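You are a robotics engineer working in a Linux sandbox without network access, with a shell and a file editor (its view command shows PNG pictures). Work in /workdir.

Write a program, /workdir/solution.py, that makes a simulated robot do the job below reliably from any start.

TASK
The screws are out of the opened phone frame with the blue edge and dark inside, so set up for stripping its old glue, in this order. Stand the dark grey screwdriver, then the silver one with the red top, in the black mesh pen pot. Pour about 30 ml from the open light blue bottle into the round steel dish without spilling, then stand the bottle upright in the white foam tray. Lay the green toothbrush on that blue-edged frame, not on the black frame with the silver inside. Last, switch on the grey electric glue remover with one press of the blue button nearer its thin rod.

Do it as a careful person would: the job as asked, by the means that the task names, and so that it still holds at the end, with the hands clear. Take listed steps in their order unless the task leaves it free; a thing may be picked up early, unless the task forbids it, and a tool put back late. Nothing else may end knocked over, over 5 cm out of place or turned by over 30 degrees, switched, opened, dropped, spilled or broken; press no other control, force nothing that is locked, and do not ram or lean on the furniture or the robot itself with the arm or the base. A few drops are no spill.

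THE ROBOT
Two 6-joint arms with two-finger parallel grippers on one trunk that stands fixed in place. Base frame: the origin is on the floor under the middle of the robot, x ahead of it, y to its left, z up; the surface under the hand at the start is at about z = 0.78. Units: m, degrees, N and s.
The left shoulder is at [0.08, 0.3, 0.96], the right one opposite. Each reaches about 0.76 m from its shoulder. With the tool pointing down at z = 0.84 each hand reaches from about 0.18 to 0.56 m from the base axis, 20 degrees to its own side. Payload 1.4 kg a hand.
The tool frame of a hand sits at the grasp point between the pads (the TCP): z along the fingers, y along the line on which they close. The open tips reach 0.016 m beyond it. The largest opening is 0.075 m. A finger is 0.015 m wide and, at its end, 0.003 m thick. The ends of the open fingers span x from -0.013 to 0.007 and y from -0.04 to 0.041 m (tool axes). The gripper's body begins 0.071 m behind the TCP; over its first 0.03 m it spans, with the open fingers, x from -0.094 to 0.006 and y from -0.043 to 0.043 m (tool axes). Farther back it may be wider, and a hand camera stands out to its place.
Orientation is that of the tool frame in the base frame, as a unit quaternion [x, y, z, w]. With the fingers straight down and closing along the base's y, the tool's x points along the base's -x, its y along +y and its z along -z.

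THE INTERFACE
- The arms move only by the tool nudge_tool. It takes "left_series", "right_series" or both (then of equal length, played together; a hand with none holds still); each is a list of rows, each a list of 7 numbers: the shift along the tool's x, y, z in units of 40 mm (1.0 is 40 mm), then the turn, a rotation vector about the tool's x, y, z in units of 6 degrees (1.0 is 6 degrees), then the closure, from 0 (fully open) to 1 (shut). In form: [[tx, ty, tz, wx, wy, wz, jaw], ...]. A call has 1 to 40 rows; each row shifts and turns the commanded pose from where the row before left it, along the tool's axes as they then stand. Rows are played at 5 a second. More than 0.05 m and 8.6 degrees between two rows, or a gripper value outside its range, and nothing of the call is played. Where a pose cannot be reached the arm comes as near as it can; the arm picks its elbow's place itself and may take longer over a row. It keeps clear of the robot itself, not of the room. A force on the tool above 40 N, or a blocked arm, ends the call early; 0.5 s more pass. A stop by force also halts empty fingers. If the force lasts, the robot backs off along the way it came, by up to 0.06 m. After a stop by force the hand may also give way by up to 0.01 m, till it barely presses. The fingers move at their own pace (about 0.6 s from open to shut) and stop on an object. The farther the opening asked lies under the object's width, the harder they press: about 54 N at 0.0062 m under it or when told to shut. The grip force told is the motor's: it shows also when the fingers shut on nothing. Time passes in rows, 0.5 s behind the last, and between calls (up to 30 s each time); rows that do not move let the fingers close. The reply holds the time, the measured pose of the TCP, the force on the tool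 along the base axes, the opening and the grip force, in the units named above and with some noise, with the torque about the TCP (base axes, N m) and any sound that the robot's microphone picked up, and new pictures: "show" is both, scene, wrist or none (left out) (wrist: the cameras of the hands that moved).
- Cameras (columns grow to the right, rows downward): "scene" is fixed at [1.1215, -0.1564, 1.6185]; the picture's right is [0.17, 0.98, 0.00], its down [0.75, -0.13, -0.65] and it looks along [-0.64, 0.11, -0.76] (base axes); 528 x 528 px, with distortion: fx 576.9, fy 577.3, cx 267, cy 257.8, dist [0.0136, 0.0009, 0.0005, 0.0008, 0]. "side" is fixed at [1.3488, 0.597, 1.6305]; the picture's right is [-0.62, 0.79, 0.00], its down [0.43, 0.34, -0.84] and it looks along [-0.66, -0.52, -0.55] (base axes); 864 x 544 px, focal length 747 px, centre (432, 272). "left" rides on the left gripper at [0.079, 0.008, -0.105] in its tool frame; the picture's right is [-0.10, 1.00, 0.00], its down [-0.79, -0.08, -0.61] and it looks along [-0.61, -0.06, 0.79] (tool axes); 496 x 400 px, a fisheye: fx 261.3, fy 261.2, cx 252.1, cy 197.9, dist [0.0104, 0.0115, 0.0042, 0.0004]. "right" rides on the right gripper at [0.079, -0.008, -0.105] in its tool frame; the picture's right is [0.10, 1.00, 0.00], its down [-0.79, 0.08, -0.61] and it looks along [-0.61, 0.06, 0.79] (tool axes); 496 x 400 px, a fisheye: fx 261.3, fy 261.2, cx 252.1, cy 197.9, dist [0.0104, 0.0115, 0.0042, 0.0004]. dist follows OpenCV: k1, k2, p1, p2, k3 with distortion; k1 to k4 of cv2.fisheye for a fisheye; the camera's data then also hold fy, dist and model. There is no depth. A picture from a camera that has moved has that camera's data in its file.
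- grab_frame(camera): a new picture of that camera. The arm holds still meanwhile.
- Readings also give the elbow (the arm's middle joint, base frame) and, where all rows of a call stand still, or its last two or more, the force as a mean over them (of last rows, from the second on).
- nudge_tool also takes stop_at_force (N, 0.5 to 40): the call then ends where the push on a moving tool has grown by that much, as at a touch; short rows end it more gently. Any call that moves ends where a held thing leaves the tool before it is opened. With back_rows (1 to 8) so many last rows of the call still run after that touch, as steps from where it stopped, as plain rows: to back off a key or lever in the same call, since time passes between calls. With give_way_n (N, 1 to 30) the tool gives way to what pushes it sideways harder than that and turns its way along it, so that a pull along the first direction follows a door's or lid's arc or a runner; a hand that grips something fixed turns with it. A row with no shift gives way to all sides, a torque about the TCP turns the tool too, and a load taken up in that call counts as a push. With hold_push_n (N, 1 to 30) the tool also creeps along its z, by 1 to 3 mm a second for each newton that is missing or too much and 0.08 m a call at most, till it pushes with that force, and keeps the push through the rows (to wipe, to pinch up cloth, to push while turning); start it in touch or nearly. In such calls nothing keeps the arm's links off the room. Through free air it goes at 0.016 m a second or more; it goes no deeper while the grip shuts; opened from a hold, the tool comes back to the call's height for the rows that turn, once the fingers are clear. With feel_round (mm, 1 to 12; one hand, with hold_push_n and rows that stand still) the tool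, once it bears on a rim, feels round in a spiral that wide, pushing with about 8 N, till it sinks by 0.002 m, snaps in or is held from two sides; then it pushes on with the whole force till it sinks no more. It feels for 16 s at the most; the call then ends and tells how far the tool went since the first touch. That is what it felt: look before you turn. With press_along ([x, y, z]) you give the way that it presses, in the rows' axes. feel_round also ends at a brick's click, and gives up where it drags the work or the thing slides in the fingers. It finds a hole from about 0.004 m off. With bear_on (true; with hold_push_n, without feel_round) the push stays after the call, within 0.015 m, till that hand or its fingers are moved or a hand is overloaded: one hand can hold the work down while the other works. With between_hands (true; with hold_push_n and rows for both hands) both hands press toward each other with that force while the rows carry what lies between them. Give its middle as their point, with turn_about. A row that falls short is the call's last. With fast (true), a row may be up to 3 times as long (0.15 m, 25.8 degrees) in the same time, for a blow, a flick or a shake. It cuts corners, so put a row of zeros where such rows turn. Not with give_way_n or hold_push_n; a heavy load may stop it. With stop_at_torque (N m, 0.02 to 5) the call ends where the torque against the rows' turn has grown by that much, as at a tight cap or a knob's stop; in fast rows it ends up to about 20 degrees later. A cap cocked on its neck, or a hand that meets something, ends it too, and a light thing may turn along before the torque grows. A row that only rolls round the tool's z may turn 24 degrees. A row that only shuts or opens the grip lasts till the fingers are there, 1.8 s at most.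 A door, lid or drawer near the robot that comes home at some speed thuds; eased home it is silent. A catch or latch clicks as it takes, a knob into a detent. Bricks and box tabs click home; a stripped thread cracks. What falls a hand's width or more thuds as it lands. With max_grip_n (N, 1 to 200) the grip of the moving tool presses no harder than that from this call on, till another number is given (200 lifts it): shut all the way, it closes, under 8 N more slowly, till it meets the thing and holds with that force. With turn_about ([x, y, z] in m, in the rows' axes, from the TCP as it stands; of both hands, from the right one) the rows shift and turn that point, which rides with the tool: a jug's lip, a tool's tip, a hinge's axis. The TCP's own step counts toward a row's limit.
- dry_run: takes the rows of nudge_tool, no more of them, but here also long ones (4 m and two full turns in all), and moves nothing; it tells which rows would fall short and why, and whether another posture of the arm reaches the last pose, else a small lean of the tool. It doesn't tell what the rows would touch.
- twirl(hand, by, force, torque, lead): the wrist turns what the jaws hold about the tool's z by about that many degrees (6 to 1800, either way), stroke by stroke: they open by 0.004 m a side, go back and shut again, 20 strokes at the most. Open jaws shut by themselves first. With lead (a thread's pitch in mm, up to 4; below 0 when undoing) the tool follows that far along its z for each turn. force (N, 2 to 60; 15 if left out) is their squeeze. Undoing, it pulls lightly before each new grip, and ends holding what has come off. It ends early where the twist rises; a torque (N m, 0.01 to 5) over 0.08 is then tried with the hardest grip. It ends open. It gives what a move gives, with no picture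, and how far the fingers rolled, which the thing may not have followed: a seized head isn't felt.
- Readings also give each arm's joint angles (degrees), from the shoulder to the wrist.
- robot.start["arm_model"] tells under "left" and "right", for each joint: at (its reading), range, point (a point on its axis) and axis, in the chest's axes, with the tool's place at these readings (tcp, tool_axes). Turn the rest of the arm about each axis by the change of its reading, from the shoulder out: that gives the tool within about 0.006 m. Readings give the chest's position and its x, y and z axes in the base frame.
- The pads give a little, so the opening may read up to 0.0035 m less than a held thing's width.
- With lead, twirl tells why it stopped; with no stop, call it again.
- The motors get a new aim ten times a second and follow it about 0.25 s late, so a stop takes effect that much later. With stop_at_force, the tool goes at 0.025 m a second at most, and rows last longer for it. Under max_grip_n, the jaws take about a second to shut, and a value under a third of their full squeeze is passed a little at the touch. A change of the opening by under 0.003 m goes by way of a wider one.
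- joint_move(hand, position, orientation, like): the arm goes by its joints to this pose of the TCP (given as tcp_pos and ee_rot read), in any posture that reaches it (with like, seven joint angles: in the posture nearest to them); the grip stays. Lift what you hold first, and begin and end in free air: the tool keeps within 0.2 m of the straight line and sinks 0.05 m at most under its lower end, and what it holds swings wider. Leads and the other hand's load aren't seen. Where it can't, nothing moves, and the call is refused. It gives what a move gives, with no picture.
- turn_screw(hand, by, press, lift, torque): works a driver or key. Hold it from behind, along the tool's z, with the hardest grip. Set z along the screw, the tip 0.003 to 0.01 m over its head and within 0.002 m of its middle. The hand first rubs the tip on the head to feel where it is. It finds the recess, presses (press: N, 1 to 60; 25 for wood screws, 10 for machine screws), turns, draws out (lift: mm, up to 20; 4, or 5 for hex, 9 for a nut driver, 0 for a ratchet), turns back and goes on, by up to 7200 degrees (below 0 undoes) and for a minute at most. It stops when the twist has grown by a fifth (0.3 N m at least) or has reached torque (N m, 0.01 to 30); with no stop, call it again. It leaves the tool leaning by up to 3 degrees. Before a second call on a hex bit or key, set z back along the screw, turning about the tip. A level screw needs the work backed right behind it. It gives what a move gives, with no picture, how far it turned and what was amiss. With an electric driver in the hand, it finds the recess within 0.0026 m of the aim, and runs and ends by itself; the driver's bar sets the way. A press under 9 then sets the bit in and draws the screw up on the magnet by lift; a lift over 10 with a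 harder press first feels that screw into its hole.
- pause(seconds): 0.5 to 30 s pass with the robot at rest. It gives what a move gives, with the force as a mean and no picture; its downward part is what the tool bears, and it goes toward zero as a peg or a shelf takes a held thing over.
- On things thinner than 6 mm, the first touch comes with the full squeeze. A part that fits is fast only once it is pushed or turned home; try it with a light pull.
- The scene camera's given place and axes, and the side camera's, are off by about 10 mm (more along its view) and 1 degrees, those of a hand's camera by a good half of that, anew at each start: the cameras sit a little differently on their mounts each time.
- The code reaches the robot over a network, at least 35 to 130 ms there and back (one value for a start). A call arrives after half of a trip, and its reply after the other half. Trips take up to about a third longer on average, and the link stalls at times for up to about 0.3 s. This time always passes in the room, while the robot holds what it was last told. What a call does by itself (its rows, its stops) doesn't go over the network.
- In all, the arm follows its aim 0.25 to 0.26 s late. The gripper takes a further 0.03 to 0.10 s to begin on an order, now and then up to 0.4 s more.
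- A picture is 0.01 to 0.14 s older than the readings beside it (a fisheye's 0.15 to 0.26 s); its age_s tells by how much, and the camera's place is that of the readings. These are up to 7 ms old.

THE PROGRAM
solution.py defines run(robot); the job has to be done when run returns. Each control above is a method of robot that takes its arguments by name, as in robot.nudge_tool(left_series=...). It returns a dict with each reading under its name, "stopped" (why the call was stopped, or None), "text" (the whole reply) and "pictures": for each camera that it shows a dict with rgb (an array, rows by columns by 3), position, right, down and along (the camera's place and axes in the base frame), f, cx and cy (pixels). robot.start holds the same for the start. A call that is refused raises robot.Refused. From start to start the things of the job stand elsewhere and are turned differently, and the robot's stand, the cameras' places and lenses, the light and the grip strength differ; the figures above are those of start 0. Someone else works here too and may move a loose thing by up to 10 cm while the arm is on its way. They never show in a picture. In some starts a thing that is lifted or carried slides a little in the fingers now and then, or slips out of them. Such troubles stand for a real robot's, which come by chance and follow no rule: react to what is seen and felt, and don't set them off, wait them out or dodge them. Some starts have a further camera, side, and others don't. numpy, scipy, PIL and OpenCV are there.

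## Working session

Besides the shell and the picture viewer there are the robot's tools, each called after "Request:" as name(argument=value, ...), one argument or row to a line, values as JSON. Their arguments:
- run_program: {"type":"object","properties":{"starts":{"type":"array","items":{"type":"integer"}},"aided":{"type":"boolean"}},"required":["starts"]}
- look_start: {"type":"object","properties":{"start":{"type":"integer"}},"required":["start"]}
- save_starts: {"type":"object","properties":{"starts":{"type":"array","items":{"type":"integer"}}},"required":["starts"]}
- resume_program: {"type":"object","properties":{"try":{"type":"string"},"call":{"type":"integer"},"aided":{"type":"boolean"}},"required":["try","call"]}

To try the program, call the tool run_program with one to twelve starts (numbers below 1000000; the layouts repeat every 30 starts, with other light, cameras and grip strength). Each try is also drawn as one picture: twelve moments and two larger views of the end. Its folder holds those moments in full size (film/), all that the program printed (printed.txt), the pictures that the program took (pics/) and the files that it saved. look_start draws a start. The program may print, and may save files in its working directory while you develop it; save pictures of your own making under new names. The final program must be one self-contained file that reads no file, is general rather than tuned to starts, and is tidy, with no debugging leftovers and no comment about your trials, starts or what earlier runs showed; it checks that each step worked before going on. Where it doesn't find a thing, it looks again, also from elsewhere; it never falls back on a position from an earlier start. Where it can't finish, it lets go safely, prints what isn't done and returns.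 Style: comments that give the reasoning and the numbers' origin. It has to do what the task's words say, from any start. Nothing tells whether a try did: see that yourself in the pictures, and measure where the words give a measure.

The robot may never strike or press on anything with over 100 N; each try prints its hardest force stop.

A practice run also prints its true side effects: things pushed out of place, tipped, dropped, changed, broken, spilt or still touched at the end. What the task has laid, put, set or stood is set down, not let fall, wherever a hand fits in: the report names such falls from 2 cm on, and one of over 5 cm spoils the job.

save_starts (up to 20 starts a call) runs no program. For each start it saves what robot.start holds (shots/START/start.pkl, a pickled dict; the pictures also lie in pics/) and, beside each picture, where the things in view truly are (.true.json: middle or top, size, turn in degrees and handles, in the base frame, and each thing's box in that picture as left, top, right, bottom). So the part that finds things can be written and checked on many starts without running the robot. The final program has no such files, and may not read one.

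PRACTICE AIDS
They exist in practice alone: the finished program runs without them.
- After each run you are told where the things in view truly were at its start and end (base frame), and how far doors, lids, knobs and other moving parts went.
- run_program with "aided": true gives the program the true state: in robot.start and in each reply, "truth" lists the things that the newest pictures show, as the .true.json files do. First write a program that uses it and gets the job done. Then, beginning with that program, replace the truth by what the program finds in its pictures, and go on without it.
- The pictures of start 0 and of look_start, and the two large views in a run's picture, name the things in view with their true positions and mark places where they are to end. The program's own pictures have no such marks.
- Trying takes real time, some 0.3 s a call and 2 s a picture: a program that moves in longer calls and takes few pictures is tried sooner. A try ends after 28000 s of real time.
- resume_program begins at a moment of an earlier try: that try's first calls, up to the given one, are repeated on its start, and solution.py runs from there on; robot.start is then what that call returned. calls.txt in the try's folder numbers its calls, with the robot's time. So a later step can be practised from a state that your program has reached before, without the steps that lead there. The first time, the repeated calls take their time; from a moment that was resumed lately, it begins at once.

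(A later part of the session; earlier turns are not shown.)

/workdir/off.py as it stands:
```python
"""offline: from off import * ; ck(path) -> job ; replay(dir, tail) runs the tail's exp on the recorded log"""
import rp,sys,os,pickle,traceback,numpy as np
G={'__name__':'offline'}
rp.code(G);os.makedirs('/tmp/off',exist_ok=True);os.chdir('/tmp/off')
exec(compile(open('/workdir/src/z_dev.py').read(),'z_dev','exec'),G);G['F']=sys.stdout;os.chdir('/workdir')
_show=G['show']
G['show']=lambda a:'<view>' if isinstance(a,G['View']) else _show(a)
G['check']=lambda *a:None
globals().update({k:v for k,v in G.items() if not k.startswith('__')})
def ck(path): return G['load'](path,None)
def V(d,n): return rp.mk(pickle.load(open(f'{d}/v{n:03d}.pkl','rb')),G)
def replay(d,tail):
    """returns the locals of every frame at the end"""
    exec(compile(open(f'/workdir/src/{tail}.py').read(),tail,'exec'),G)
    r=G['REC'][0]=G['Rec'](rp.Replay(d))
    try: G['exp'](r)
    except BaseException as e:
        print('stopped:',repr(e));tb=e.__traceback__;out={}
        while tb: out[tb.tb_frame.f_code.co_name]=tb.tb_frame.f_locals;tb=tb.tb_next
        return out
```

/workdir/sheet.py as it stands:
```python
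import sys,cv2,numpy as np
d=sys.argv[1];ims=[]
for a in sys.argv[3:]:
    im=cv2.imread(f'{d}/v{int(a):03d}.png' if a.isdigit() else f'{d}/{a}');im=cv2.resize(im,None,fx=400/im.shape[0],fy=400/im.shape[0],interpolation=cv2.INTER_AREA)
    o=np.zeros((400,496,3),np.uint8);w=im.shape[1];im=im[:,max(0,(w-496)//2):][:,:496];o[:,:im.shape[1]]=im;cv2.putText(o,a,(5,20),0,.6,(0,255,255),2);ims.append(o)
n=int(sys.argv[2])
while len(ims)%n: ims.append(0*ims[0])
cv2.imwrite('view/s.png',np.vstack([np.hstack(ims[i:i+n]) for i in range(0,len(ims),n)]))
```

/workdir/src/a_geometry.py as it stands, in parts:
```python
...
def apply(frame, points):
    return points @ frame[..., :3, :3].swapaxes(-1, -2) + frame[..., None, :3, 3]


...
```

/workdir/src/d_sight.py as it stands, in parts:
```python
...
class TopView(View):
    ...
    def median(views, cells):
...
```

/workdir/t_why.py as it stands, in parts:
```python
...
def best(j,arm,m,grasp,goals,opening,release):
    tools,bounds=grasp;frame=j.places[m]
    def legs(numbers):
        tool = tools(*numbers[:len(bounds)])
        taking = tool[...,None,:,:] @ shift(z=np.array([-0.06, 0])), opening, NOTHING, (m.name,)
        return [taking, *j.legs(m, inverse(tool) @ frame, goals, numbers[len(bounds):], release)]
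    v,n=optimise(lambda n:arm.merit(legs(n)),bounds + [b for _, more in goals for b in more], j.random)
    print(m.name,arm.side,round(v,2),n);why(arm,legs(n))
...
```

View /workdir/view/s.png

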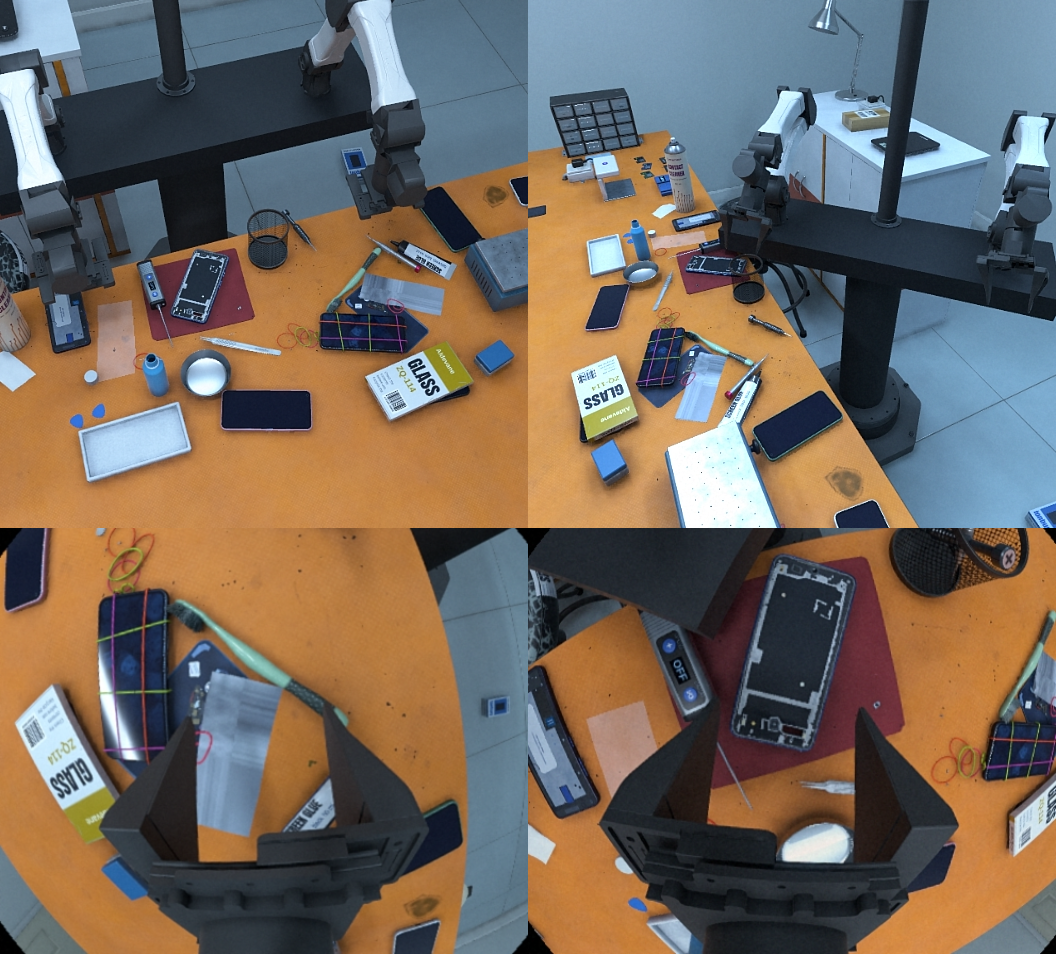

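```bash
cd /workdir; cat > t_hm2.py <<'E'
from off import *
import glob
for p in sorted(glob.glob('runs/02[4-7]_*/ck_2.pkl')):
    j=ck(p);R=j.room;h=R.heights;lab,n=ndimage.label(h>R.FLAT+1e-6);out=[]
    X,Y=np.meshgrid(R.xs,R.ys,indexing='ij')
    for k in range(1,n+1):
        m=lab==k;best=min((np.hypot(X[m]-c[0],Y[m]-c[1]).min(),mod.name.split()[-2][:4]+mod.name.split()[-1][:4]) for mod,f in j.places.items() for c in [apply(f,mod.shape[:,:3]).mean(0)] if not mod.tube)
        if best[0]<.16: out.append('%s d%.0f h%.0f med%.0f n%d'%(best[1],1000*best[0],1000*h[m].max(),1000*np.median(h[m]),m.sum()))
    print(p[5:-9],' | '.join(out))
E
python3 t_hm2.py
```

```text
024_start11 silvscre d118 h56 med48 n62 | silvscre d139 h32 med32 n1 | silvscre d153 h120 med96 n498 | greetoot d119 h64 med56 n43
024_start12 silvscre d153 h120 med88 n503 | greetoot d122 h64 med40 n38 | foamtray d31 h48 med48 n4
024_start14 silvscre d145 h32 med32 n1 | silvscre d152 h112 med96 n484 | greetoot d118 h72 med64 n43 | foamtray d40 h40 med40 n4
024_start16 silvscre d150 h120 med96 n476 | foamtray d38 h40 med40 n1 | foamtray d46 h32 med32 n1 | foamtray d28 h48 med48 n4
024_start6 silvscre d150 h112 med88 n483 | foamtray d38 h40 med40 n1 | foamtray d41 h40 med40 n1 | foamtray d26 h48 med48 n4
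025_start10 silvscre d155 h120 med96 n476 | greetoot d118 h72 med64 n61
025_start17 glueremo d140 h64 med56 n92 | greetoot d23 h64 med56 n82 | silvscre d154 h112 med96 n508 | foamtray d65 h40 med32 n7 | greetoot d154 h32 med32 n9
025_start18 silvscre d128 h32 med32 n3 | silvscre d147 h112 med88 n527 | greetoot d103 h32 med32 n3 | greetoot d117 h64 med56 n45
025_start20 silvscre d150 h260 med96 n901 | foamtray d36 h48 med48 n4
025_start3 silvscre d133 h56 med48 n40 | silvscre d150 h112 med88 n530
025_start4 silvscre d152 h120 med96 n455 | foamtray d57 h32 med32 n5
025_start7 silvscre d153 h128 med96 n472 | foamtray d73 h32 med32 n1 | foamtray d38 h48 med48 n8
025_start8 silvscre d158 h260 med96 n995
027_start15 phonfram d60 h120 med96 n103 | phonfram d20 h64 med48 n63 | silvscre d149 h120 med88 n473
027_start19 greetoot d4 h56 med48 n38 | silvscre d151 h112 med96 n472 | foamtray d57 h32 med32 n1 | foamtray d57 h48 med40 n8
027_start2 silvscre d149 h112 med88 n493 | foamtray d51 h48 med48 n1 | foamtray d19 h40 med40 n8
027_start22 silvscre d116 h56 med48 n58 | silvscre d151 h112 med88 n524
027_start26 silvscre d150 h112 med96 n504 | foamtray d75 h32 med32 n1 | foamtray d47 h48 med48 n4
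027_start27 silvscre d152 h120 med96 n517 | greetoot d132 h32 med32 n1 | greetoot d137 h32 med32 n1 | greetoot d143 h64 med56 n76 | greetoot d148 h32 med32 n1 | foamtray d30 h48 med40 n7
027_start29 silvscre d151 h120 med96 n484
027_start9 silvscre d151 h120 med96 n489
```

```bash
cd /workdir; grep -v "\[held\]" runs/027_start15/out.txt | sed -n 1,125p | cut -c1-170 | grep -v -E " (slide|near|shut|down|hold) "
```

```text
   [tie] (9.4 -9.4 0.0 |-0) [[1.0, 0.0], [-2.0, 0.0], [-1.0, -0.0], [1.0, -1.0], [1.0, 1.0]]
== checkpoint 2 call 38 rss 413
  42   51  342 locate pen pot 0.9205 (307.2 -283.0 780.0 |0) <v001 right> <v002 right>
  46   52  363 locate dark grey screwdriver 0.8384 (405.8 -174.6 786.8 |79) <v003 right> <v004 right>
  47   52  369 plan dark grey screwdriver left -10.0018 [ 0.253  0.737  0.984 -0.953  0.342 -2.5    0.011  0.   ]
  47   56  373 plan dark grey screwdriver right 0.4273 [ 0.976  0.229  0.436 -0.889  0.204 -3.117  0.028  0.   ]
  51   57  387 hover dark grey screwdriver 0.9339 (407.4 -167.5 786.8 |80) 0.0074 <v005 right>
  62   59  409 way dark grey screwdriver right 0.5058 [-0.897  0.2    3.142  0.028  0.   ]
  66   59  427 there? pen pot 0.6484 0.0100 <v009 right> <v010 scene> <v011 side>
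  71   61  459 locate pen pot 0.8848 (307.4 -283.1 780.0 |0) <v012 right> <v013 right>
  71   63  463 way dark grey screwdriver right 0.5070 [-0.857  0.2   -3.142  0.028  0.   ]
  78   63  501 put dark grey screwdriver 0.0009 0.0170 <v015 right>
  80   64  504 there? pen pot 0.8407 0.0063 <v016 right> <v017 scene> <v018 side>
  85   64  519 in pot dark grey screwdriver 0.7309 [-1.102  0.46   0.021] (308.0 -282.6 780.0 |0) <v019 right>
  87   65  530 in pot dark grey screwdriver 0.8924 [-1.078  0.506  0.025] (307.7 -282.2 780.0 |0) <v020 right>
== checkpoint 3 call 87 rss 413
  91   67  550 locate pen pot 0.8690 (307.7 -281.7 780.0 |0) <v021 right> <v022 right>
  95   69  569 locate silver screwdriver 0.9706 (605.8 -185.4 788.5 |166) <v023 right> <v024 right>
  96   69  575 plan silver screwdriver left -11.0000 [ 0.323  0.349  0.053  2.965  0.376 -3.118  0.023  0.013]
  96   72  579 plan silver screwdriver right 0.2605 [ 0.057  0.219  0.978 -0.675  0.279  3.132  0.014  0.018]
  98   73  586 plan silver screwdriver left -10.3108 [57.712 -0.272  0.78  -0.296  0.292  2.4    0.01  -0.01 ]
  98   75  588 plan silver screwdriver right 0.5530 [91.282 -0.408  1.    -0.616  0.2    2.861  0.023 -0.015]
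 102   75  603 hover silver screwdriver 0.9457 (608.0 -183.4 788.5 |167) 0.0037 <v025 right>
   [truth] silver precision screwdriver [0.528, -0.158, 0.786] -> [0.528, -0.162, 0.786] 166.0 16 call 110
 113   76  625 way silver screwdriver right 1.0389 [0.424]
 122   77  651 put silver screwdriver 0.0012 0.0082 <v029 right>
 131   79  681 locate silver screwdriver 0.9381 (389.6 -181.6 788.5 |-68) <v030 left> <v031 right>
 132   79  688 plan silver screwdriver left -10.8757 [ 0.614 -0.295  0.711 -2.583  0.328 -1.177  0.02   0.019]
 132   81  690 plan silver screwdriver right 0.5549 [ 0.214  0.446  0.197 -1.016  0.2    3.142  0.017  0.019]
 136   82  704 hover silver screwdriver 0.8904 (390.9 -180.1 788.5 |-67) 0.0026 <v032 right>
 147   83  721 way silver screwdriver right 0.5830 [-0.804  0.208  3.05   0.02  -0.018]
 153   83  747 there? pen pot 0.6447 0.0016 <v036 right> <v037 scene> <v038 side>
   [truth] grey precision screwdriver [0.294, -0.277, 0.832] -> [0.29, -0.26, 0.829] 133.0 62 call 154
   [truth] pen pot [0.296, -0.272, 0.829] -> [0.294, -0.265, 0.829] -22.0 0 call 154
   [truth] grey precision screwdriver [0.29, -0.26, 0.829] -> [0.29, -0.254, 0.829] 133.0 61 call 155
   [truth] pen pot [0.294, -0.265, 0.829] -> [0.295, -0.258, 0.829] -21.0 0 call 155
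 159   83  760 put silver screwdriver 0.0011 0.0078 <v039 right>
 161   84  763 there? pen pot 0.8976 0.0183 <v040 right> <v041 scene> <v042 side>
   [call 162] None {'heard': 'thud'}
   [truth] silver precision screwdriver [0.376, -0.316, 0.786] -> [0.389, -0.321, 0.786] -113.0 37 call 163
 166   84  775 in pot silver screwdriver 0.6748 [1.335 0.427 0.025] (307.7 -265.2 780.0 |0) <v043 right>
 168   86  784 in pot silver screwdriver 0.6744 [-0.381  0.565  0.026] (308.7 -264.0 780.0 |0) <v044 right>
 170   87  793 in pot silver screwdriver 0.6746 [1.521 0.667 0.031] (307.2 -265.9 780.0 |0) <v045 right>
 170   87  793 SETBACK the silver screwdriver is not to be seen at the pen pot
 173   88  809 in pot silver screwdriver 0.6745 [1.051 0.462 0.022] (307.0 -264.6 780.0 |0) <v046 right>
 175   90  818 in pot silver screwdriver 0.6744 [-0.292  0.557  0.027] (308.3 -263.3 780.0 |0) <v047 right>
 177   91  828 in pot silver screwdriver 0.6745 [1.72  0.608 0.021] (308.0 -265.5 780.0 |0) <v048 right>
 181   93  852 locate pen pot 0.8511 (306.9 -266.5 780.0 |0) <v049 right> <v050 right>
 186   96  880 locate silver screwdriver 0.9177 (425.3 -268.4 788.5 |-113) <v051 right> <v052 left>
 188   97  887 moved? silver screwdriver 0.8073 (425.5 -269.5 788.5 |-113)
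 193  100  916 locate silver screwdriver 0.9713 (424.7 -268.1 788.5 |-113) <v053 right> <v054 right>
 194  100  921 plan silver screwdriver left -11.0000 [ 0.464 -0.239  0.979 -1.104  0.343 -2.027  0.025  0.021]
 194  102  923 plan silver screwdriver right 0.6112 [ 0.325 -0.45   0.824  2.381  0.228  2.035  0.015 -0.02 ]
 202  104  959 locate pen pot 0.8091 (306.4 -265.1 780.0 |0) <v055 right> <v056 right>
 204  105  966 hover silver screwdriver 0.9880 (425.6 -266.3 788.5 |-113) 0.0020 <v057 right>
 213  106  985 way silver screwdriver right 0.5950 [ 2.351  0.206  2.063  0.012 -0.021]
 217  106 1002 there? pen pot 0.6397 0.0088 <v061 right> <v062 scene> <v063 side>
 220  106 1011 put silver screwdriver 0.0007 0.0083 <v064 right>
 222  107 1014 there? pen pot 0.5800 0.0181 <v065 right> <v066 scene> <v067 side>
   [truth] silver precision screwdriver [0.304, -0.234, 0.845] -> [0.298, -0.244, 0.838] -25.0 114 call 224
 227  108 1029 in pot silver screwdriver 0.7833 [2.418 0.499 0.025] (306.3 -265.2 780.0 |0) <v068 right>
== checkpoint 4 call 227 rss 413
 231  110 1049 locate steel dish 0.9172 (340.1 -582.4 780.0 |0) <v069 right> <v070 right>
 233  112 1062 SETBACK no hand can get a close view
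 238  114 1085 locate steel dish 0.8831 (340.0 -582.8 780.0 |0) <v071 right> <v072 right>
 240  116 1095 SETBACK no hand can get a close view
 245  118 1120 locate steel dish 0.9059 (340.3 -582.5 780.0 |0) <v073 right> <v074 right>
 247  120 1129 SETBACK no hand can get a close view
 252  122 1153 locate steel dish 0.9047 (339.2 -582.0 780.0 |0) <v075 right> <v076 right>
 256  124 1171 locate white foam tray 0.9905 (289.7 -744.0 780.0 |-135) <v077 right> <v078 right>
 260  126 1185 locate light blue bottle 0.8409 (259.8 -636.1 780.0 |0) <v079 right> <v080 right>
 261  126 1189 plan light blue bottle left -11.0000 [ 0.53  -1.046  0.806  0.075 -3.062 -2.908  0.08   0.07  -0.    -0.467]
 261  131 1194 plan light blue bottle right 0.6715 [ 0.284 -0.924  0.997  0.077  0.924  0.836  0.171  0.086 -0.007 -3.142]
 263  131 1206 hover light blue bottle 0.9467 (259.5 -636.1 780.0 |0) 0.0004 <v081 right>
 278  132 1236 there? steel dish 0.8712 0.0007 <v085 right>
 278  132 1236 gauge None 0.0000 1.0000 (339.2 -582.0 780.0 |0) <v086 right>
 278  133 1237 way light blue bottle right 0.9285 [-2.33   0.984 -0.1    0.084]
 283  134 1261 there? steel dish 0.9374 0.0008 <v088 right> <v089 scene> <v090 side>
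 290  134 1297 tipped 83.0000 83.9871 82.8901 [0.005 0.008 0.09 ] <v091 right>
 294  135 1323 there? steel dish 0.8693 0.0020 <v093 right>
 294  135 1323 gauge 82.8899 4.1258 0.9961 (339.2 -582.0 780.0 |0) <v094 right>
 294  137 1325 way light blue bottle right 0.7787 [-2.5    0.988 -0.393  0.085]
 299  138 1346 there? steel dish 0.9443 0.0012 <v096 right> <v097 scene> <v098 side>
 307  138 1386 tipped 79.9373 81.1080 79.7903 [0.007 0.008 0.093] <v099 right>
 310  139 1411 there? steel dish 0.8696 0.0015 <v101 right>
 310  139 1411 gauge 79.7900 0.0000 0.9963 (339.2 -582.0 780.0 |0) <v102 right>
 310  140 1413 way light blue bottle right 0.7790 [-2.355  0.962 -0.052  0.088]
```

```bash
cd /workdir; awk '/ 136 /{p=1} / 166 /{p=0} p' runs/027_start15/out.txt | cut -c1-170;  awk '/ 204 /{p=1} / 227 /{p=0} p' runs/027_start15/out.txt | cut -c1-170; python3 sheet.py runs/027_start15 3 33 34 35 39 60 64
```

```text
 136   82  704 hover silver screwdriver 0.8904 (390.9 -180.1 788.5 |-67) 0.0026 <v032 right>
 143   82  712 down silver screwdriver 0.0021 (399.4 -200.9 796.0 |112)
 145   82  716 shut silver screwdriver 0.0080 <v033 right>
   [held] 146 err [-2. -4.  1.] tilt 18 2.1 w 0.0078
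   [held] 147 err [-2. -4.  1.] tilt 18 2.1 w 0.0078
 147   82  720 hold silver screwdriver 0.0078 <v034 right> (22.8 0.0 -2.5 |-180)
 147   83  721 way silver screwdriver right 0.5830 [-0.804  0.208  3.05   0.02  -0.018]
   [held] 148 err [23.  4. 26.] tilt 117 69.3 w 0.0078
   [held] 149 err [22.  4. 25.] tilt 117 77.2 w 0.0078
   [held] 151 err [23.  4. 25.] tilt 118 78.0 w 0.0078
 151   83  744 hold silver screwdriver 0.0078 <v035 right> (22.8 0.0 -2.5 |-180)
 153   83  747 there? pen pot 0.6447 0.0016 <v036 right> <v037 scene> <v038 side>
   [truth] grey precision screwdriver [0.294, -0.277, 0.832] -> [0.29, -0.26, 0.829] 133.0 62 call 154
   [truth] pen pot [0.296, -0.272, 0.829] -> [0.294, -0.265, 0.829] -22.0 0 call 154
   [held] 154 err [25.  6. 26.] tilt 118 78.2 w 0.0078
   [truth] grey precision screwdriver [0.29, -0.26, 0.829] -> [0.29, -0.254, 0.829] 133.0 61 call 155
   [truth] pen pot [0.294, -0.265, 0.829] -> [0.295, -0.258, 0.829] -21.0 0 call 155
   [held] 159 err [25.  5. 26.] tilt 118 77.8 w 0.0078
 159   83  760 put silver screwdriver 0.0011 0.0078 <v039 right>
 161   84  763 there? pen pot 0.8976 0.0183 <v040 right> <v041 scene> <v042 side>
   [held] 162 err [  6. -51. 110.] tilt 159 77.8 w 0.0209
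   [call 162] None {'heard': 'thud'}
   [truth] silver precision screwdriver [0.376, -0.316, 0.786] -> [0.389, -0.321, 0.786] -113.0 37 call 163
 204  105  966 hover silver screwdriver 0.9880 (425.6 -266.3 788.5 |-113) 0.0020 <v057 right>
 209  105  973 down silver screwdriver 0.0004 (415.6 -290.6 796.8 |-112)
 211  105  977 shut silver screwdriver 0.0083 <v058 right>
   [held] 212 err [4. 1. 2.] tilt 29 1.5 w 0.0083
   [held] 213 err [4. 1. 2.] tilt 29 1.5 w 0.0083
 213  105  983 hold silver screwdriver 0.0083 <v059 right> (-29.5 0.0 -3.1 |-0)
 213  106  985 way silver screwdriver right 0.5950 [ 2.351  0.206  2.063  0.012 -0.021]
   [held] 214 err [3. 3. 1.] tilt 89 78.1 w 0.0083
   [held] 215 err [3. 3. 1.] tilt 89 78.1 w 0.0083
 215  106  999 hold silver screwdriver 0.0083 <v060 right> (-29.5 0.0 -3.1 |-0)
 217  106 1002 there? pen pot 0.6397 0.0088 <v061 right> <v062 scene> <v063 side>
   [held] 220 err [2. 4. 1.] tilt 89 78.0 w 0.0083
 220  106 1011 put silver screwdriver 0.0007 0.0083 <v064 right>
 222  107 1014 there? pen pot 0.5800 0.0181 <v065 right> <v066 scene> <v067 side>
   [held] 223 err [4. 9. 6.] tilt 87 78.1 w 0.0214
   [truth] silver precision screwdriver [0.304, -0.234, 0.845] -> [0.298, -0.244, 0.838] -25.0 114 call 224
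```

View /workdir/view/s.png

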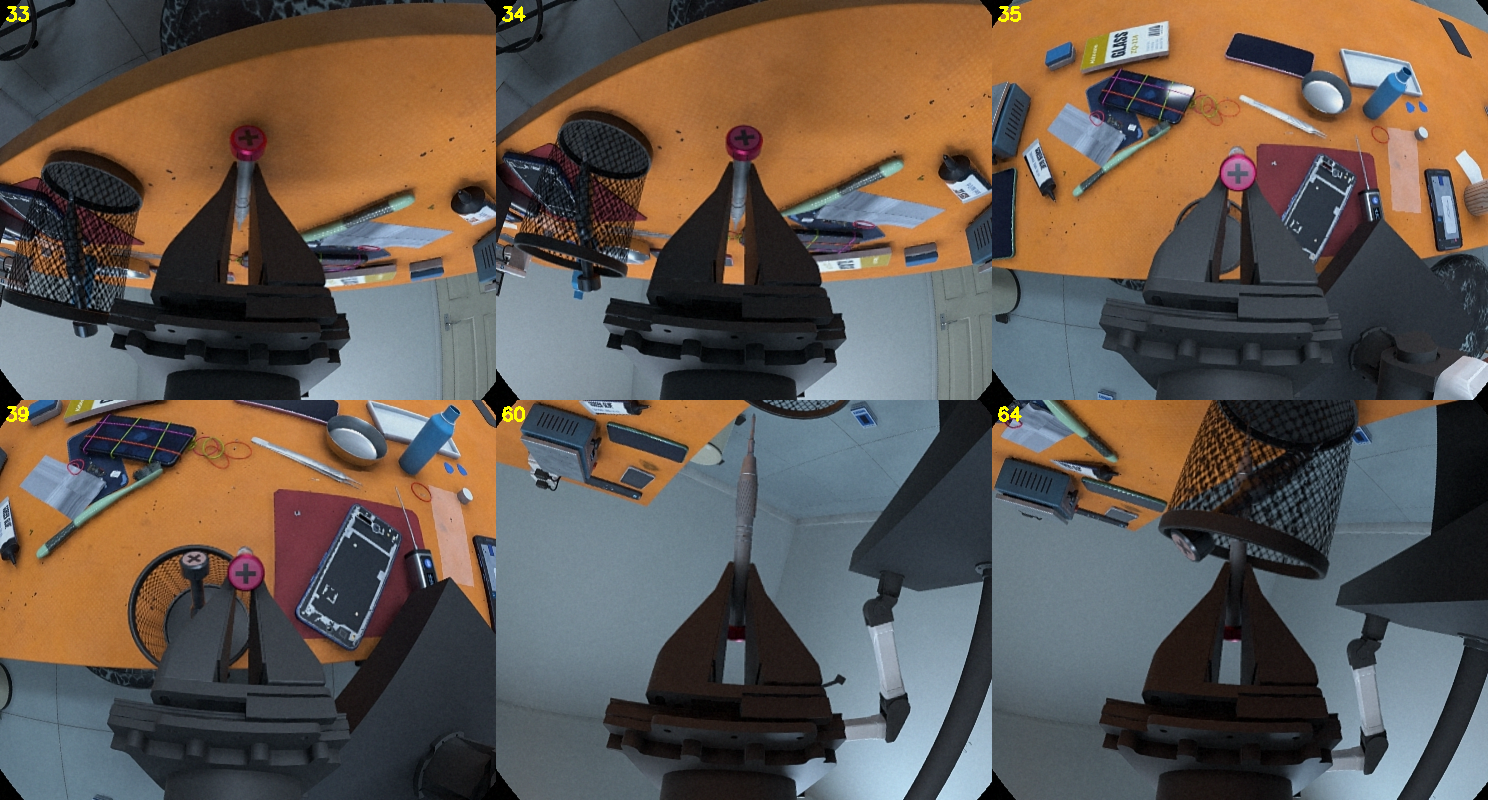

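```bash
cd /workdir; cat > t_held.py <<'E'
import sys,re,glob
for d in sorted(glob.glob(sys.argv[1])):
    last=None;plan={};first=None;out=[]
    for l in open(d+'/out.txt'):
        w=l.split()
        if '[held]' in l:
            last=re.search(r'err (\[.*?\])',l)[1].replace('.','')
            last=re.sub(r'\s+',' ',last)
            if first is None: first=last
        elif ' shut ' in l: first=None;wd=w[-3]
        elif ' hold ' in l: hold=l[l.rindex('('):].strip()
        elif ' put ' in l and 'bottle' not in l: out.append('%s w%s %s %s->%s'%(w[4][:4],wd[3:],hold,first,last))
    print(d[5:].replace('_start',':'),' | '.join(out))
E
python3 t_held.py 'runs/02[3-7]_*'
```

```text
023:1 dark wy (56.2 0.0 -7.7 |0) [ 6 -2 -2]->[ 0 5 -3] | silv wver (-28.5 0.0 7.7 |-0) [7 2 1]->[ 0 3 -3]
023:15 dark wy (-58.6 -0.0 22.8 |180) [-16 3 4]->[-14 -1 1] | dark wy (-49.1 -0.0 43.7 |180) [-6 -0 5]->[-9 -1 2] | dark wy (-45.4 -0.0 45.3 |-180) [-3 1 4]->[-7 6 7] | silv wver (-26.6 0.0 15.1 |-0) [ 4 2 -3]->[-2 -8 -2]
023:2 dark wy (57.7 -0.0 -9.3 |-0) [ 8 -1 -3]->[ 4 -3 -2] | silv wver (-27.3 0.0 9.1 |-0) [ 6 3 -0]->[ 1 -1 -2] | gree wen (1.2 0.0 12.3 |-180) [ 2 -2 -0]->[2 1 2]
023:5 dark wy (-2.3 -0.0 15.2 |0) [ 7 -2 -3]->[ 5 3 -4] | dark wy (57.2 0.0 14.8 |-0) [9 1 1]->[ 7 -5 -1] | silv wver (-26.6 0.0 7.7 |-0) [6 2 1]->[ 3 -4 0] | gree wen (2.3 0.0 11.8 |180) [ 1 -2 1]->[1 0 3]
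024:11 
024:12 dark w124 (-3.4 0.0 15.1 |0) [ 5 -1 -3]->[ 8 -3 -6]
024:14 dark w127 (-6.2 0.0 10.1 |-0) [4 2 1]->[ 6 3 -0]
024:16 dark w169 (57.9 -0.0 -8.3 |0) [ 5 -1 -2]->[ 5 -2 3] | silv w085 (-27.3 0.0 8.4 |-0) [ 8 -4 0]->[ 2 -3 2]
024:6 dark w171 (57.0 -0.0 -8.2 |-0) [11 -1 -3]->[ 4 -6 -4] | silv w085 (-29.1 0.0 5.9 |-0) [5 2 1]->[ 4 -5 -3]
025:10 dark w171 (57.8 -0.0 -8.4 |-0) [ 6 -3 -1]->[ 6 -2 2] | silv w085 (-28.5 0.0 6.6 |-0) [ 7 -3 1]->[ 3 -2 2] | gree w125 (0.4 0.0 12.6 |-180) [-1 -2 2]->[-3 -1 3]
025:17 dark w124 (-4.4 -0.0 13.4 |-0) [ 9 -1 -3]->[ 7 1 -2] | dark w174 (54.7 -0.0 22.1 |-0) [ 8 -0 2]->[ 8 -3 -1] | silv w084 (-27.9 0.0 7.7 |-0) [5 1 1]->[ 0 -1 -1] | gree w124 (0.4 0.0 13.4 |-180) [ 1 -2 1]->[ 2 -3 1]
025:18 dark w170 (56.9 -0.0 -7.6 |0) [ 8 -1 -3]->[ 4 -3 -1] | silv w085 (-27.4 0.0 7.9 |-0) [5 0 1]->[-2 -2 -0] | gree w123 (1.0 0.0 12.3 |180) [-0 -2 2]->[ 0 -3 3]
025:20 dark w125 (-5.9 0.0 13.5 |-0) [10 -2 -5]->[10 3 -6] | dark w172 (54.2 -0.0 20.8 |-0) [9 0 3]->[ 7 -4 1] | silv w086 (-28.5 0.0 8.3 |-0) [6 2 1]->[ 3 -3 -0] | gree w125 (1.5 0.0 13.0 |-180) [ 2 -3 1]->[ 2 -1 3]
025:3 dark w122 (-3.8 0.0 14.5 |0) [10 -1 -6]->[ 8 -4 -5] | dark w171 (-52.6 0.0 36.9 |180) [-4 3 3]->[-5 -7 4] | silv w084 (-27.1 0.0 5.6 |-0) [5 3 1]->[ 1 1 -5] | gree w119 (0.9 0.0 13.1 |180) [ 2 -2 0]->[3 0 2]
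025:4 dark w172 (57.3 -0.0 -5.6 |-0) [10 -1 -1]->[ 6 2 -3] | silv w086 (-27.9 0.0 7.8 |-0) [6 1 2]->[ 3 0 -0] | gree w125 (2.8 0.0 12.5 |-180) [ 1 -2 1]->[ 2 -1 5]
025:7 dark w125 (-2.2 -0.0 15.0 |-0) [ 9 -1 -5]->[10 1 -6] | dark w173 (56.3 -0.0 11.3 |-0) [9 0 1]->[ 6 -1 -1] | silv w086 (-27.3 0.0 8.8 |-0) [ 6 -0 1]->[ 3 -1 -2] | gree w125 (-0.6 0.0 13.0 |180) [ 0 -2 2]->[-0 -0 3]
025:8 dark w172 (54.4 0.0 -8.6 |0) [ 7 1 -2]->[ 8 1 -3] | silv w084 (-28.2 0.0 6.7 |-0) [ 7 -2 1]->[ 5 -1 -0] | gree w126 (2.3 0.0 13.0 |-180) [-0 -2 2]->[-1 -1 3]
026:21 
026:22 
026:24 
026:25 
026:26 
026:27 
026:28 
026:29 
027:15 dark w172 (-57.2 -0.0 24.9 |180) [-4 3 2]->[-3 6 4] | silv w082 (-49.1 0.0 23.2 |0) [ 7 -1 -2]->[ 3 4 -2] | silv w080 (22.8 0.0 -2.5 |-180) [-2 -4 1]->[25 5 26] | silv w083 (-29.5 0.0 -3.1 |-0) [4 1 2]->[2 4 1]
027:19 dark w172 (-56.2 0.0 31.1 |180) [-4 -3 3]->[-8 3 2] | silv w085 (-28.1 0.0 8.0 |-0) [ 5 -2 2]->[ 4 -1 2]
027:2 dark w169 (57.4 -0.0 -8.2 |-0) [ 8 -1 -3]->[ 4 -3 -2] | silv w086 (-26.7 0.0 10.0 |-0) [4 2 1]->[-0 -4 -1] | gree w126 (1.0 0.0 12.0 |-180) [ 2 -2 1]->[ 3 -2 3]
027:22 dark w123 (-3.8 0.0 14.4 |-0) [10 -2 -6]->[ 9 -1 -6] | dark w174 (55.9 0.0 14.9 |-0) [8 1 2]->[ 8 3 -3] | silv w086 (-28.6 0.0 6.7 |-0) [ 5 -0 1]->[ 1 3 -3] | gree w125 (1.6 0.0 13.1 |180) [ 1 -2 2]->[ 2 -2 3]
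027:26 dark w170 (56.2 -0.0 -7.5 |0) [ 9 0 -2]->[ 7 3 -1] | silv w085 (-27.6 0.0 8.5 |-0) [ 3 -0 2]->[2 2 1] | gree w124 (0.9 0.0 10.9 |180) [ 0 -1 1]->[ 1 -2 1]
027:27 dark w170 (-49.0 -0.0 42.8 |-180) [-4 -3 3]->[-5 -2 6] | silv w085 (-28.6 0.0 7.2 |-0) [ 7 -0 0]->[ 2 2 -1]
027:29 dark w171 (57.7 -0.0 -8.3 |-0) [10 2 -4]->[ 5 5 -2] | silv w084 (-26.8 0.0 9.2 |-0) [3 3 0]->[2 4 0] | gree w126 (0.7 0.0 13.0 |-180) [ 3 -1 0]->[ 3 -1 1]
027:9 dark w170 (56.3 0.0 -8.3 |-0) [ 8 -0 -3]->[ 4 4 -2] | silv w085 (-26.4 0.0 10.0 |-0) [4 0 1]->[-0 3 -0] | gree w126 (1.3 0.0 12.3 |180) [ 2 -2 0]->[ 2 -1 3]
```

```bash
cd /workdir; for d in runs/025_* runs/027_*; do echo "$d: $(grep ' in pot ' $d/out.txt | awk '{printf "%s:%.2f ", substr($6,1,1), ($6=="dark"?$9:$8)}')"; done; grep -h " in pot dark" runs/027_start26/out.txt runs/027_start2/out.txt | cut -c1-150; cat src/d_sight.py
```

```text
runs/025_start10: d:0.91 s:0.83 
runs/025_start17: d:0.88 s:0.82 
runs/025_start18: d:0.88 s:0.82 
runs/025_start20: d:0.87 s:0.80 
runs/025_start3: d:0.91 s:0.84 
runs/025_start4: d:0.80 s:0.83 
runs/025_start7: d:0.95 s:0.80 
runs/025_start8: d:0.92 s:0.85 
runs/027_start15: d:0.73 d:0.89 s:0.67 s:0.67 s:0.67 s:0.67 s:0.67 s:0.67 s:0.78 
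runs/027_start19: d:0.94 s:0.90 
runs/027_start2: d:0.63 d:0.67 d:0.64 d:0.80 s:0.86 
runs/027_start22: d:0.75 d:0.66 d:0.91 s:0.91 
runs/027_start26: d:0.65 d:0.63 d:0.68 d:0.73 d:0.87 s:0.83 
runs/027_start27: d:0.77 s:0.91 
runs/027_start29: d:0.76 s:0.86 
runs/027_start9: d:0.95 s:0.85 
  81   77  412 in pot dark grey screwdriver 0.6487 [0.109 0.533 0.027] (478.3 87.9 780.0 |0) <v016 left>
  83   78  421 in pot dark grey screwdriver 0.6340 [0.12  0.605 0.02 ] (478.3 89.0 780.0 |0) <v017 left>
  85   80  429 in pot dark grey screwdriver 0.6801 [3.062 0.2   0.036] (478.3 87.8 780.0 |0) <v018 left>
  88   82  442 in pot dark grey screwdriver 0.7256 [0.148 0.583 0.037] (478.2 87.3 780.0 |0) <v019 left>
  90   84  453 in pot dark grey screwdriver 0.8655 [0.414 0.475 0.026] (478.6 87.4 780.0 |0) <v020 left>
  76   72  409 in pot dark grey screwdriver 0.6255 [-1.097  0.56   0.029] (479.5 48.8 780.0 |0) <v016 left>
  78   74  415 in pot dark grey screwdriver 0.6654 [1.445 0.62  0.023] (478.4 48.9 780.0 |0) <v017 left>
  80   75  423 in pot dark grey screwdriver 0.6398 [-1.481  0.549  0.032] (478.9 49.6 780.0 |0) <v018 left>
  83   76  436 in pot dark grey screwdriver 0.8002 [-1.383  0.466  0.021] (479.1 49.3 780.0 |0) <v019 left>


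# ---------------------------------------------------------------------------
# Finding things: each is a set of coloured patches in space, fitted to all pictures at once
# ---------------------------------------------------------------------------

def spots(xs, ys, z):
    """Sample points as rows of x, y, z and a sideways shift, which only round outlines need."""
    return np.stack(combinations(xs, ys, z, 0.0), 1)


def ring(radii, z, x=0.0, count=24):
    angle, radius = combinations(np.arange(count) * 2 * np.pi / count, radii)
    return np.stack(np.broadcast_arrays(x + radius * np.cos(angle), radius * np.sin(angle), z, 0.0), 1)


def border(x, y, z):
    along = np.linspace(-0.9, 0.9, 9)
    return np.vstack([spots(x * along, [-y, y], z), spots([-x, x], y * along[::2], z)])


def flanks(xs, aside):
    """Points on both sides of the x axis, as it is seen."""
    return np.stack(combinations(xs, 0.0, 0.0, [-aside, aside]), 1)


def skirt(points):
    """Points beside a rim. From one side the thing's wall hides them, so its foot may stand in."""
    return np.array([points, points * [1, 1, 0, 1]])


def opposite(points):
    """Points round the end of an upright thing. It hides half of them, so those across from them may stand in."""
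    return np.array([points, points * [-1, -1, 1, 1]]) + [0, 0, 0, 1e-6]   # which makes them an outline


def lathe(axis, places, radii):
    """Points just inside and just outside the outline of a round part, from wherever it is seen."""
    along = np.linspace(places[0], places[-1], 3 + int((places[-1] - places[0]) / 0.007))
    radius = np.interp(along, places, radii)
    centres = along[:, None] * np.eye(3)[axis]
    inner = np.maximum(radius - 0.0015, 0)
    return [np.vstack([np.c_[centres, sign * aside] for aside in asides for sign in (-1, 1)])
            for asides in ((inner, 0.35 * inner), (radius + 0.0015, radius + 0.0035))]


def rod(axis, places, radii):
    """Balls that fill a round thing."""
    along = np.linspace(places[0], places[-1], 2 + int((places[-1] - places[0]) / 0.008))
    return balls(along[:, None] * np.eye(3)[axis], np.interp(along, places, radii))


class Model:
    """A kind of thing. Its look is made of patches that have a colour (+1) or must not have it (-1).

    The first patch surrounds the model's origin, or the point `level` above it; the search starts
    there and tries so many `turns`. A thing to be carried has a `shape`, and a tall one a `tube`.
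    It is best seen from the two `slants` (radians off the vertical).
    """

    def __init__(self, name, patches, level=0.007, rest=np.eye(4), axis=0, turns=1,
                 shape=np.zeros((1, 4)), tube=None, spills=False, slants=(0.0, 0.6)):
        self.name, self.patches, self.level, self.axis, self.turns = name, patches, level, axis, turns
        self.shape, self.tube, self.spills, self.slants = shape, tube, spills, slants
        self.rest = shift(z=BENCH) @ rest   # its pose when it rests on the bench at the base's origin

    def lying(self, x, y, yaw):
        return shift(x, y) @ turn("z", yaw) @ self.rest

    def rate(self, patch, frames, views):
        """How well one patch fits, from 0 to 1, for each of these poses of the thing."""
        points, shade, sign = patch
        layers, points = len(points) if points.ndim == 3 else 1, points.reshape(-1, 4)
        centres = apply(frames, points[:, :3]).astype(np.float32)
        total = weights = 0
        for view in views:
            where, worth = centres, view.detail(frames[:, :3, 3])
            if points[:, 3].any():   # an outline is only good when it is seen from the side
                across = np.cross(frames[:, :3, self.axis], unit(frames[:, :3, 3] - view.eye))
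                where = centres + (points[:, 3:] * unit(across)[:, None]).astype(np.float32)
                worth = worth * (1.0 if isinstance(view, TopView) else (across ** 2).sum(1))
            seen = view.sample(view.tones, where)
            seen = seen.reshape(len(frames), layers, -1, 4)
            weight = seen[..., 3].min(1) * worth[:, None]
            total = total + (weight * (sign * (likeness(seen, shade) - 0.5)).max(1)).sum(1)
            weights = weights + weight.sum(1)
        return 0.5 + total / (weights + 0.01 * weight.shape[1])   # what no picture shows is undecided

    def score(self, frames, views):
        """The harmonic mean over the patches, which one bad patch pulls down."""
        return 1 / np.mean([1 / (0.1 + self.rate(patch, frames, views)) for patch in self.patches], 0) - 0.1

    def fit(self, posed, guess, spread, views, rounds=7):
        """Improve the numbers from which `posed` makes a pose, by trying random ones near the best."""
        random, spread = np.random.default_rng(0), np.array(spread, float)
        first, scale = guess, spread + 1e-9
        for _ in range(rounds):
            trials = guess + spread * random.normal(size=(50 * len(spread), len(spread)))
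            # What the pictures leave open stays as it was guessed.
            cost = 0.004 * np.square((trials - first) / scale).sum(1) - self.score(posed(*trials.T), views)
            elite = trials[np.argsort(cost)[:5 * len(spread)]]
            guess, spread = elite.mean(0), 0.3 * spread + 0.8 * elite.std(0)
        return self.score(posed(*guess)[None], views)[0], guess

    def sift(self, cells, views, top, budget):
        """Rows of x, y, turn and cost for the promising poses on these cells; each patch weeds out more.

        The top view is enough for flat things. It smears the tall, round ones, but those need no turns.
        """
        cell, yaw = combinations(np.arange(len(cells)), np.arange(self.turns) * 2 * np.pi / self.turns)
        guesses, flat = np.c_[cells[cell, :2], yaw, 0 * yaw], self.turns > 1
        views, least = ([top], 0.2) if flat else (views, 0.45)
        for points, shade, sign in self.patches:
            if flat:
                points = points.reshape(-1, 4)
                points = points[abs(points[:, 2] + self.rest[2, 3] - top.grid[0, 0, 2]) < 0.013]
            if len(points) and len(guesses):
                # While there are many guesses, some of the points will do. An odd stride takes both sides.
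                stride = int(points.size * len(guesses) * len(views) / budget) | 1
                rate = self.rate((points[..., ::stride, :], shade, sign), self.lying(*guesses.T[:3]), views)
                guesses[:, 3] += 1 / (0.1 + rate)
                guesses = guesses[rate > least]
        return guesses

    def candidates(self, views, top):
        """The most promising places and turns that differ from each other."""
        cells = top.grid[::2, ::2][(top.on_bench & (likeness(top.tones, self.patches[0][1]) > 0.3))[::2, ::2]]
        parts = 1 + len(cells) * self.turns // 20000   # which keeps the memory small
        budget = (6e6 if self.turns > 1 else 12e6) / parts
        guesses = np.vstack([self.sift(cells[k::parts], views, top, budget) for k in range(parts)])
        guesses = guesses[np.argsort(guesses[:, 3]), :3]
        distinct = []
        while len(guesses) and len(distinct) < 8:
            distinct.append(guesses[0])
            guesses = guesses[(np.linalg.norm(guesses[:, :2] - guesses[0, :2], axis=1) > 0.02)
                              | (np.cos(guesses[:, 2] - guesses[0, 2]) < 0.5)]
        return distinct

    def refit(self, frame, views, spread=0.002, rounds=7):
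        """The best score and resting pose near this one."""
        place = frame[:3, 3]
        views = sorted(views, key=lambda view: -view.detail(place) * view.sample(view.usable, place[None])[0])[:6]
        spread = [spread, spread, 12 * spread] if self.turns > 1 else [2 * spread, 2 * spread, 0]
        score, guess = self.fit(self.lying, np.r_[place[:2], heading(frame)], spread, views, rounds)
        return score, self.lying(*guess)

    def find(self, views, top):
        """Scores and poses at which the thing may be resting on the bench, the best first."""
        rough = [self.refit(self.lying(*guess), views, 0.004, 3) for guess in self.candidates(views, top)]
        rough.sort(key=lambda fit: -fit[0])
        return sorted((self.refit(frame, views) for _, frame in rough[:3]), key=lambda fit: -fit[0])


class TopView(View):
    """The bench as from straight above, sharp at one height: the median of each cell's best views."""

    CELL = 0.0015

    def __init__(self, views, level, low, high):
        self.grid = plan_grid(*(np.arange(low[k], high[k], self.CELL) for k in (0, 1)), BENCH + level)
        self.frame = shift(x=2.0, z=1000.0)   # a hair toward the scene camera, so that outlines agree with it
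        self.tones = np.concatenate([self.median(views, strip) for strip in np.array_split(self.grid, 16)])
        ground = cv2.erode(self.shows(GROUND).astype(np.uint8), np.ones((9, 9)))
        self.on_bench = np.zeros(ground.shape, np.uint8)
        if ground.any():
            cv2.fillConvexPoly(self.on_bench, cv2.convexHull(cv2.findNonZero(ground)), 1)
        self.on_bench = cv2.dilate(self.on_bench, np.ones((31, 31))) > 0

    @staticmethod
    def median(views, cells):
        seen = np.array([view.sample(view.tones, cells.astype(np.float32)) for view in views])
        weights = seen[..., 3] * [view.detail(cells) for view in views]
        seen = np.take_along_axis(seen, np.argsort(-weights, 0)[:5, ..., None], 0)
        count = (seen[..., 3] > 0.99).sum(0)
        seen = np.sort(np.where(seen[..., 3:] > 0.99, seen, 9), 0)
        tones = np.take_along_axis(seen, np.maximum(count - 1, 0)[None, ..., None] // 2, 0)[0]
        tones[..., 3] = count > 0
        return tones

    def pixels(self, points):
        return ((points - self.grid[0, 0]) / self.CELL)[..., 1::-1]

    def detail(self, points):
        return np.ones(points.shape[:-1])


def round_part(axis, places, radii, shade, stout=1.0):
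    """The two patches of a round part: its colour inside its outline, and not just outside."""
    inside, outside = lathe(axis, places, radii)
    return [(inside, shade, 1), (outside * [1, 1, 1, stout], shade, -1)]


def tip_surround(x):
    """Bare ground on both sides of a screwdriver's bit, which ends at x, and beyond it."""
    return (np.vstack([spots(x - np.array([0, 0.006, 0.012, 0.018]), [-0.005, 0.005], 0.004),
                       spots(x + np.array([0.004, 0.007]), 0, 0)]) * [1, 1, 0, 1], GROUND, 1)


# All sizes are measured in close pictures of the things. The screwdrivers' x runs toward the tip,
# and their wide caps tilt them by 2 degrees.
GREY_DRIVER = Model("dark grey screwdriver", [
    *round_part(0, [-0.023, 0.023, 0.031], [0.0062, 0.0062, 0.003], DARK), tip_surround(0.053),
    *round_part(0, [-0.052, -0.026], [0.0045, 0.0045], DARK), (flanks(np.linspace(-0.02, 0.03, 6), 0.011), GROUND, 1),
    (flanks([-0.064, -0.06, -0.056], 0.0068), DARK, 1),
    (spots(np.linspace(0.035, 0.05, 5), 0, 0), GROUND, -1)], rest=shift(z=0.0068) @ turn("y", 0.035), turns=90,
    shape=rod(0, [-0.06, -0.05, 0.023, 0.034, 0.053], [0.009, 0.006, 0.006, 0.002, 0.002]))
SILVER_DRIVER = Model("silver screwdriver", [
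    (flanks([-0.003, 0, 0.003], 0.0058), RED, 1), *round_part(0, [0.009, 0.062], [0.0047, 0.0047], SILVER),
    tip_surround(0.133), *round_part(0, [0.064, 0.07, 0.091, 0.103], [0.0047, 0.0057, 0.0057, 0.003], SILVER),
    (flanks([-0.008, 0.008], 0.0065), RED, -1),
    (spots(np.linspace(0.108, 0.13, 6), 0, 0), GROUND, -1)], rest=shift(z=0.0085) @ turn("y", 0.035), turns=90,
    shape=rod(0, [0.0, 0.01, 0.095, 0.106, 0.133], [0.0075, 0.005, 0.006, 0.002, 0.002]))
# The toothbrush is 11 mm thick one way and 15 mm the other, and may lie either way.
TOOTHBRUSH = Model("green toothbrush", [
    *round_part(0, [-0.029, 0.0, 0.025], [0.0055, 0.006, 0.0045], GREEN, 1.25),
    *round_part(0, [-0.074, -0.033], [0.0055, 0.0055], DARK, 1.2),
    (lathe(0, [-0.09, -0.078], [0.004, 0.0055])[0], GREEN, 1),
    (spots(np.linspace(0.03, 0.05, 5), 0, 0), GREEN, 1)], rest=shift(z=0.006), turns=90,
    shape=rod(0, [-0.09, 0.09], [0.008, 0.008]))
POT = Model("pen pot", [
    (ring([0.015, 0.036], 0.003), DARK, 1), (skirt(ring([0.0425, 0.046], 0.098)), DARK, -1),
    (ring(0.039, 0.096, count=48), DARK, 1), (ring([0.0425, 0.045], 0.099), DARK, -1),
    (skirt(ring(0.05, 0.098)), GROUND, 1)], tube=(0.04, 0.098, 0.003))
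# The bottle's label covers one side from 62 mm up. Its neck is black inside. Seen from steeply
# above, its sides mirror the bench.
BOTTLE = Model("light blue bottle", [
    (np.stack(combinations(0.0, 0.0, np.linspace(0.008, 0.048, 9), [-0.0145, 0.0145]), 1), LIGHT_BLUE, 1),
    (lathe(2, [0.01, 0.088], [0.0183, 0.0183])[1], LIGHT_BLUE, -1), (ring(0.01, 0.016, count=8), LIGHT_BLUE, 1),
    (ring([0.003, 0.007], 0.118, count=12), LIGHT_BLUE + BLACK, 1), (opposite(ring(0.012, 0.122)), LIGHT_BLUE + BLACK, -1),
    (opposite(ring(0.022, 0.0)), LIGHT_BLUE, -1)], 0.028, axis=2, spills=True, slants=(0.7, 0.85),
    shape=rod(2, [0.012, 0.09, 0.108, 0.116], [0.019, 0.019, 0.011, 0.011]), tube=(0.019, 0.123, 0.019))
DISH = Model("steel dish", [
    (ring([0.008, 0.02], 0.015), SILVER, 1), (ring([0.039, 0.043], 0.025), STEEL, 1),
    (skirt(ring(0.047, 0.025)), STEEL, -1), (skirt(ring([0.049, 0.055], 0.025)), GROUND, 1)], 0.028,
    tube=(0.046, 0.025, 0.046))
TRAY = Model("white foam tray", [
    *((spots(xs, [-0.025, 0, 0.025], 0.005), WHITE, 1) for xs in ([-0.04, 0, 0.04], [-0.072, -0.06], [0.06, 0.072])),
    (border(0.087, 0.043, 0.014), SILVER, 1), (skirt(border(0.092, 0.048, 0.014)), SILVER, -1),
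    (skirt(border(0.097, 0.053, 0.014)), GROUND, 1)], turns=60)
FRAME = Model("blue-edged phone frame", [
    (spots(np.linspace(-0.035, 0.034, 6), [-0.02, 0, 0.02], 0.005), DARK, 1),
    (spots(np.linspace(-0.06, 0.06, 13), [-0.0305, 0.0305], 0.007), SILVER, 1),
    (spots(0.041, np.linspace(-0.024, 0.024, 9), 0.006), SILVER, 1),
    (spots([-0.056, -0.05, 0.049, 0.053], [-0.015, 0, 0.015], 0.005), DARK, 1),
    (border(0.085, 0.042, 0.008), GROUND, 1)], turns=90)
# Its origin lies under the power button; the rod points along x and the other button is 42 mm back.
REMOVER = Model("glue remover", [
    (ring(0.0035, 0.028, count=12), BLUE, 1), (ring(0.0035, 0.028, -0.042, 12), BLUE, 1),
    (np.vstack([ring(radius, 0.028, x, 8) for x in (0, -0.042) for radius in (0.008, 0.011)]), BLUE, -1),
    (spots([-0.072, -0.066, -0.06, -0.054], [-0.006, 0, 0.006], 0.026), STEEL, 1),
    (spots([0.035, 0.045, 0.055], [-0.006, 0.006], 0.014), GROUND, 1),
    (spots(np.linspace(0.025, 0.08, 12), 0, 0.014), GROUND, -1)], 0.028, turns=72)
THINGS = [GREY_DRIVER, SILVER_DRIVER, TOOTHBRUSH, POT, BOTTLE, DISH, TRAY, FRAME, REMOVER]


def face(radii, x):
    """Rings on a screwdriver's end."""
    return ring(radii, x, count=16)[:, [2, 0, 1, 3]]


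# The same things as they look in their places. In the pot, the caps' faces show: the grey driver's
# is light with a dark edge, and the silver one's is red. Both have a dark cross in the middle.
POTTED = {
    GREY_DRIVER: Model(GREY_DRIVER.name, [
        (face([0.0045, 0.0055], -0.066), CAP, 1), (face(0.0083, -0.065), CAP, -1), (face(0.0008, -0.066), CAP, -1)]),
    SILVER_DRIVER: Model(SILVER_DRIVER.name, [
        (face([0.0045, 0.006], -0.004), CRIMSON, 1), (face(0.0105, -0.001), CRIMSON, -1)])}
LAID_BRUSH = Model(TOOTHBRUSH.name, [TOOTHBRUSH.patches[k] for k in (0, 1, 2, 4, 5)], rest=shift(z=0.017), turns=90)
STOOD_BOTTLE = Model(BOTTLE.name, BOTTLE.patches, 0.028, shift(z=0.004), axis=2, slants=BOTTLE.slants)
```

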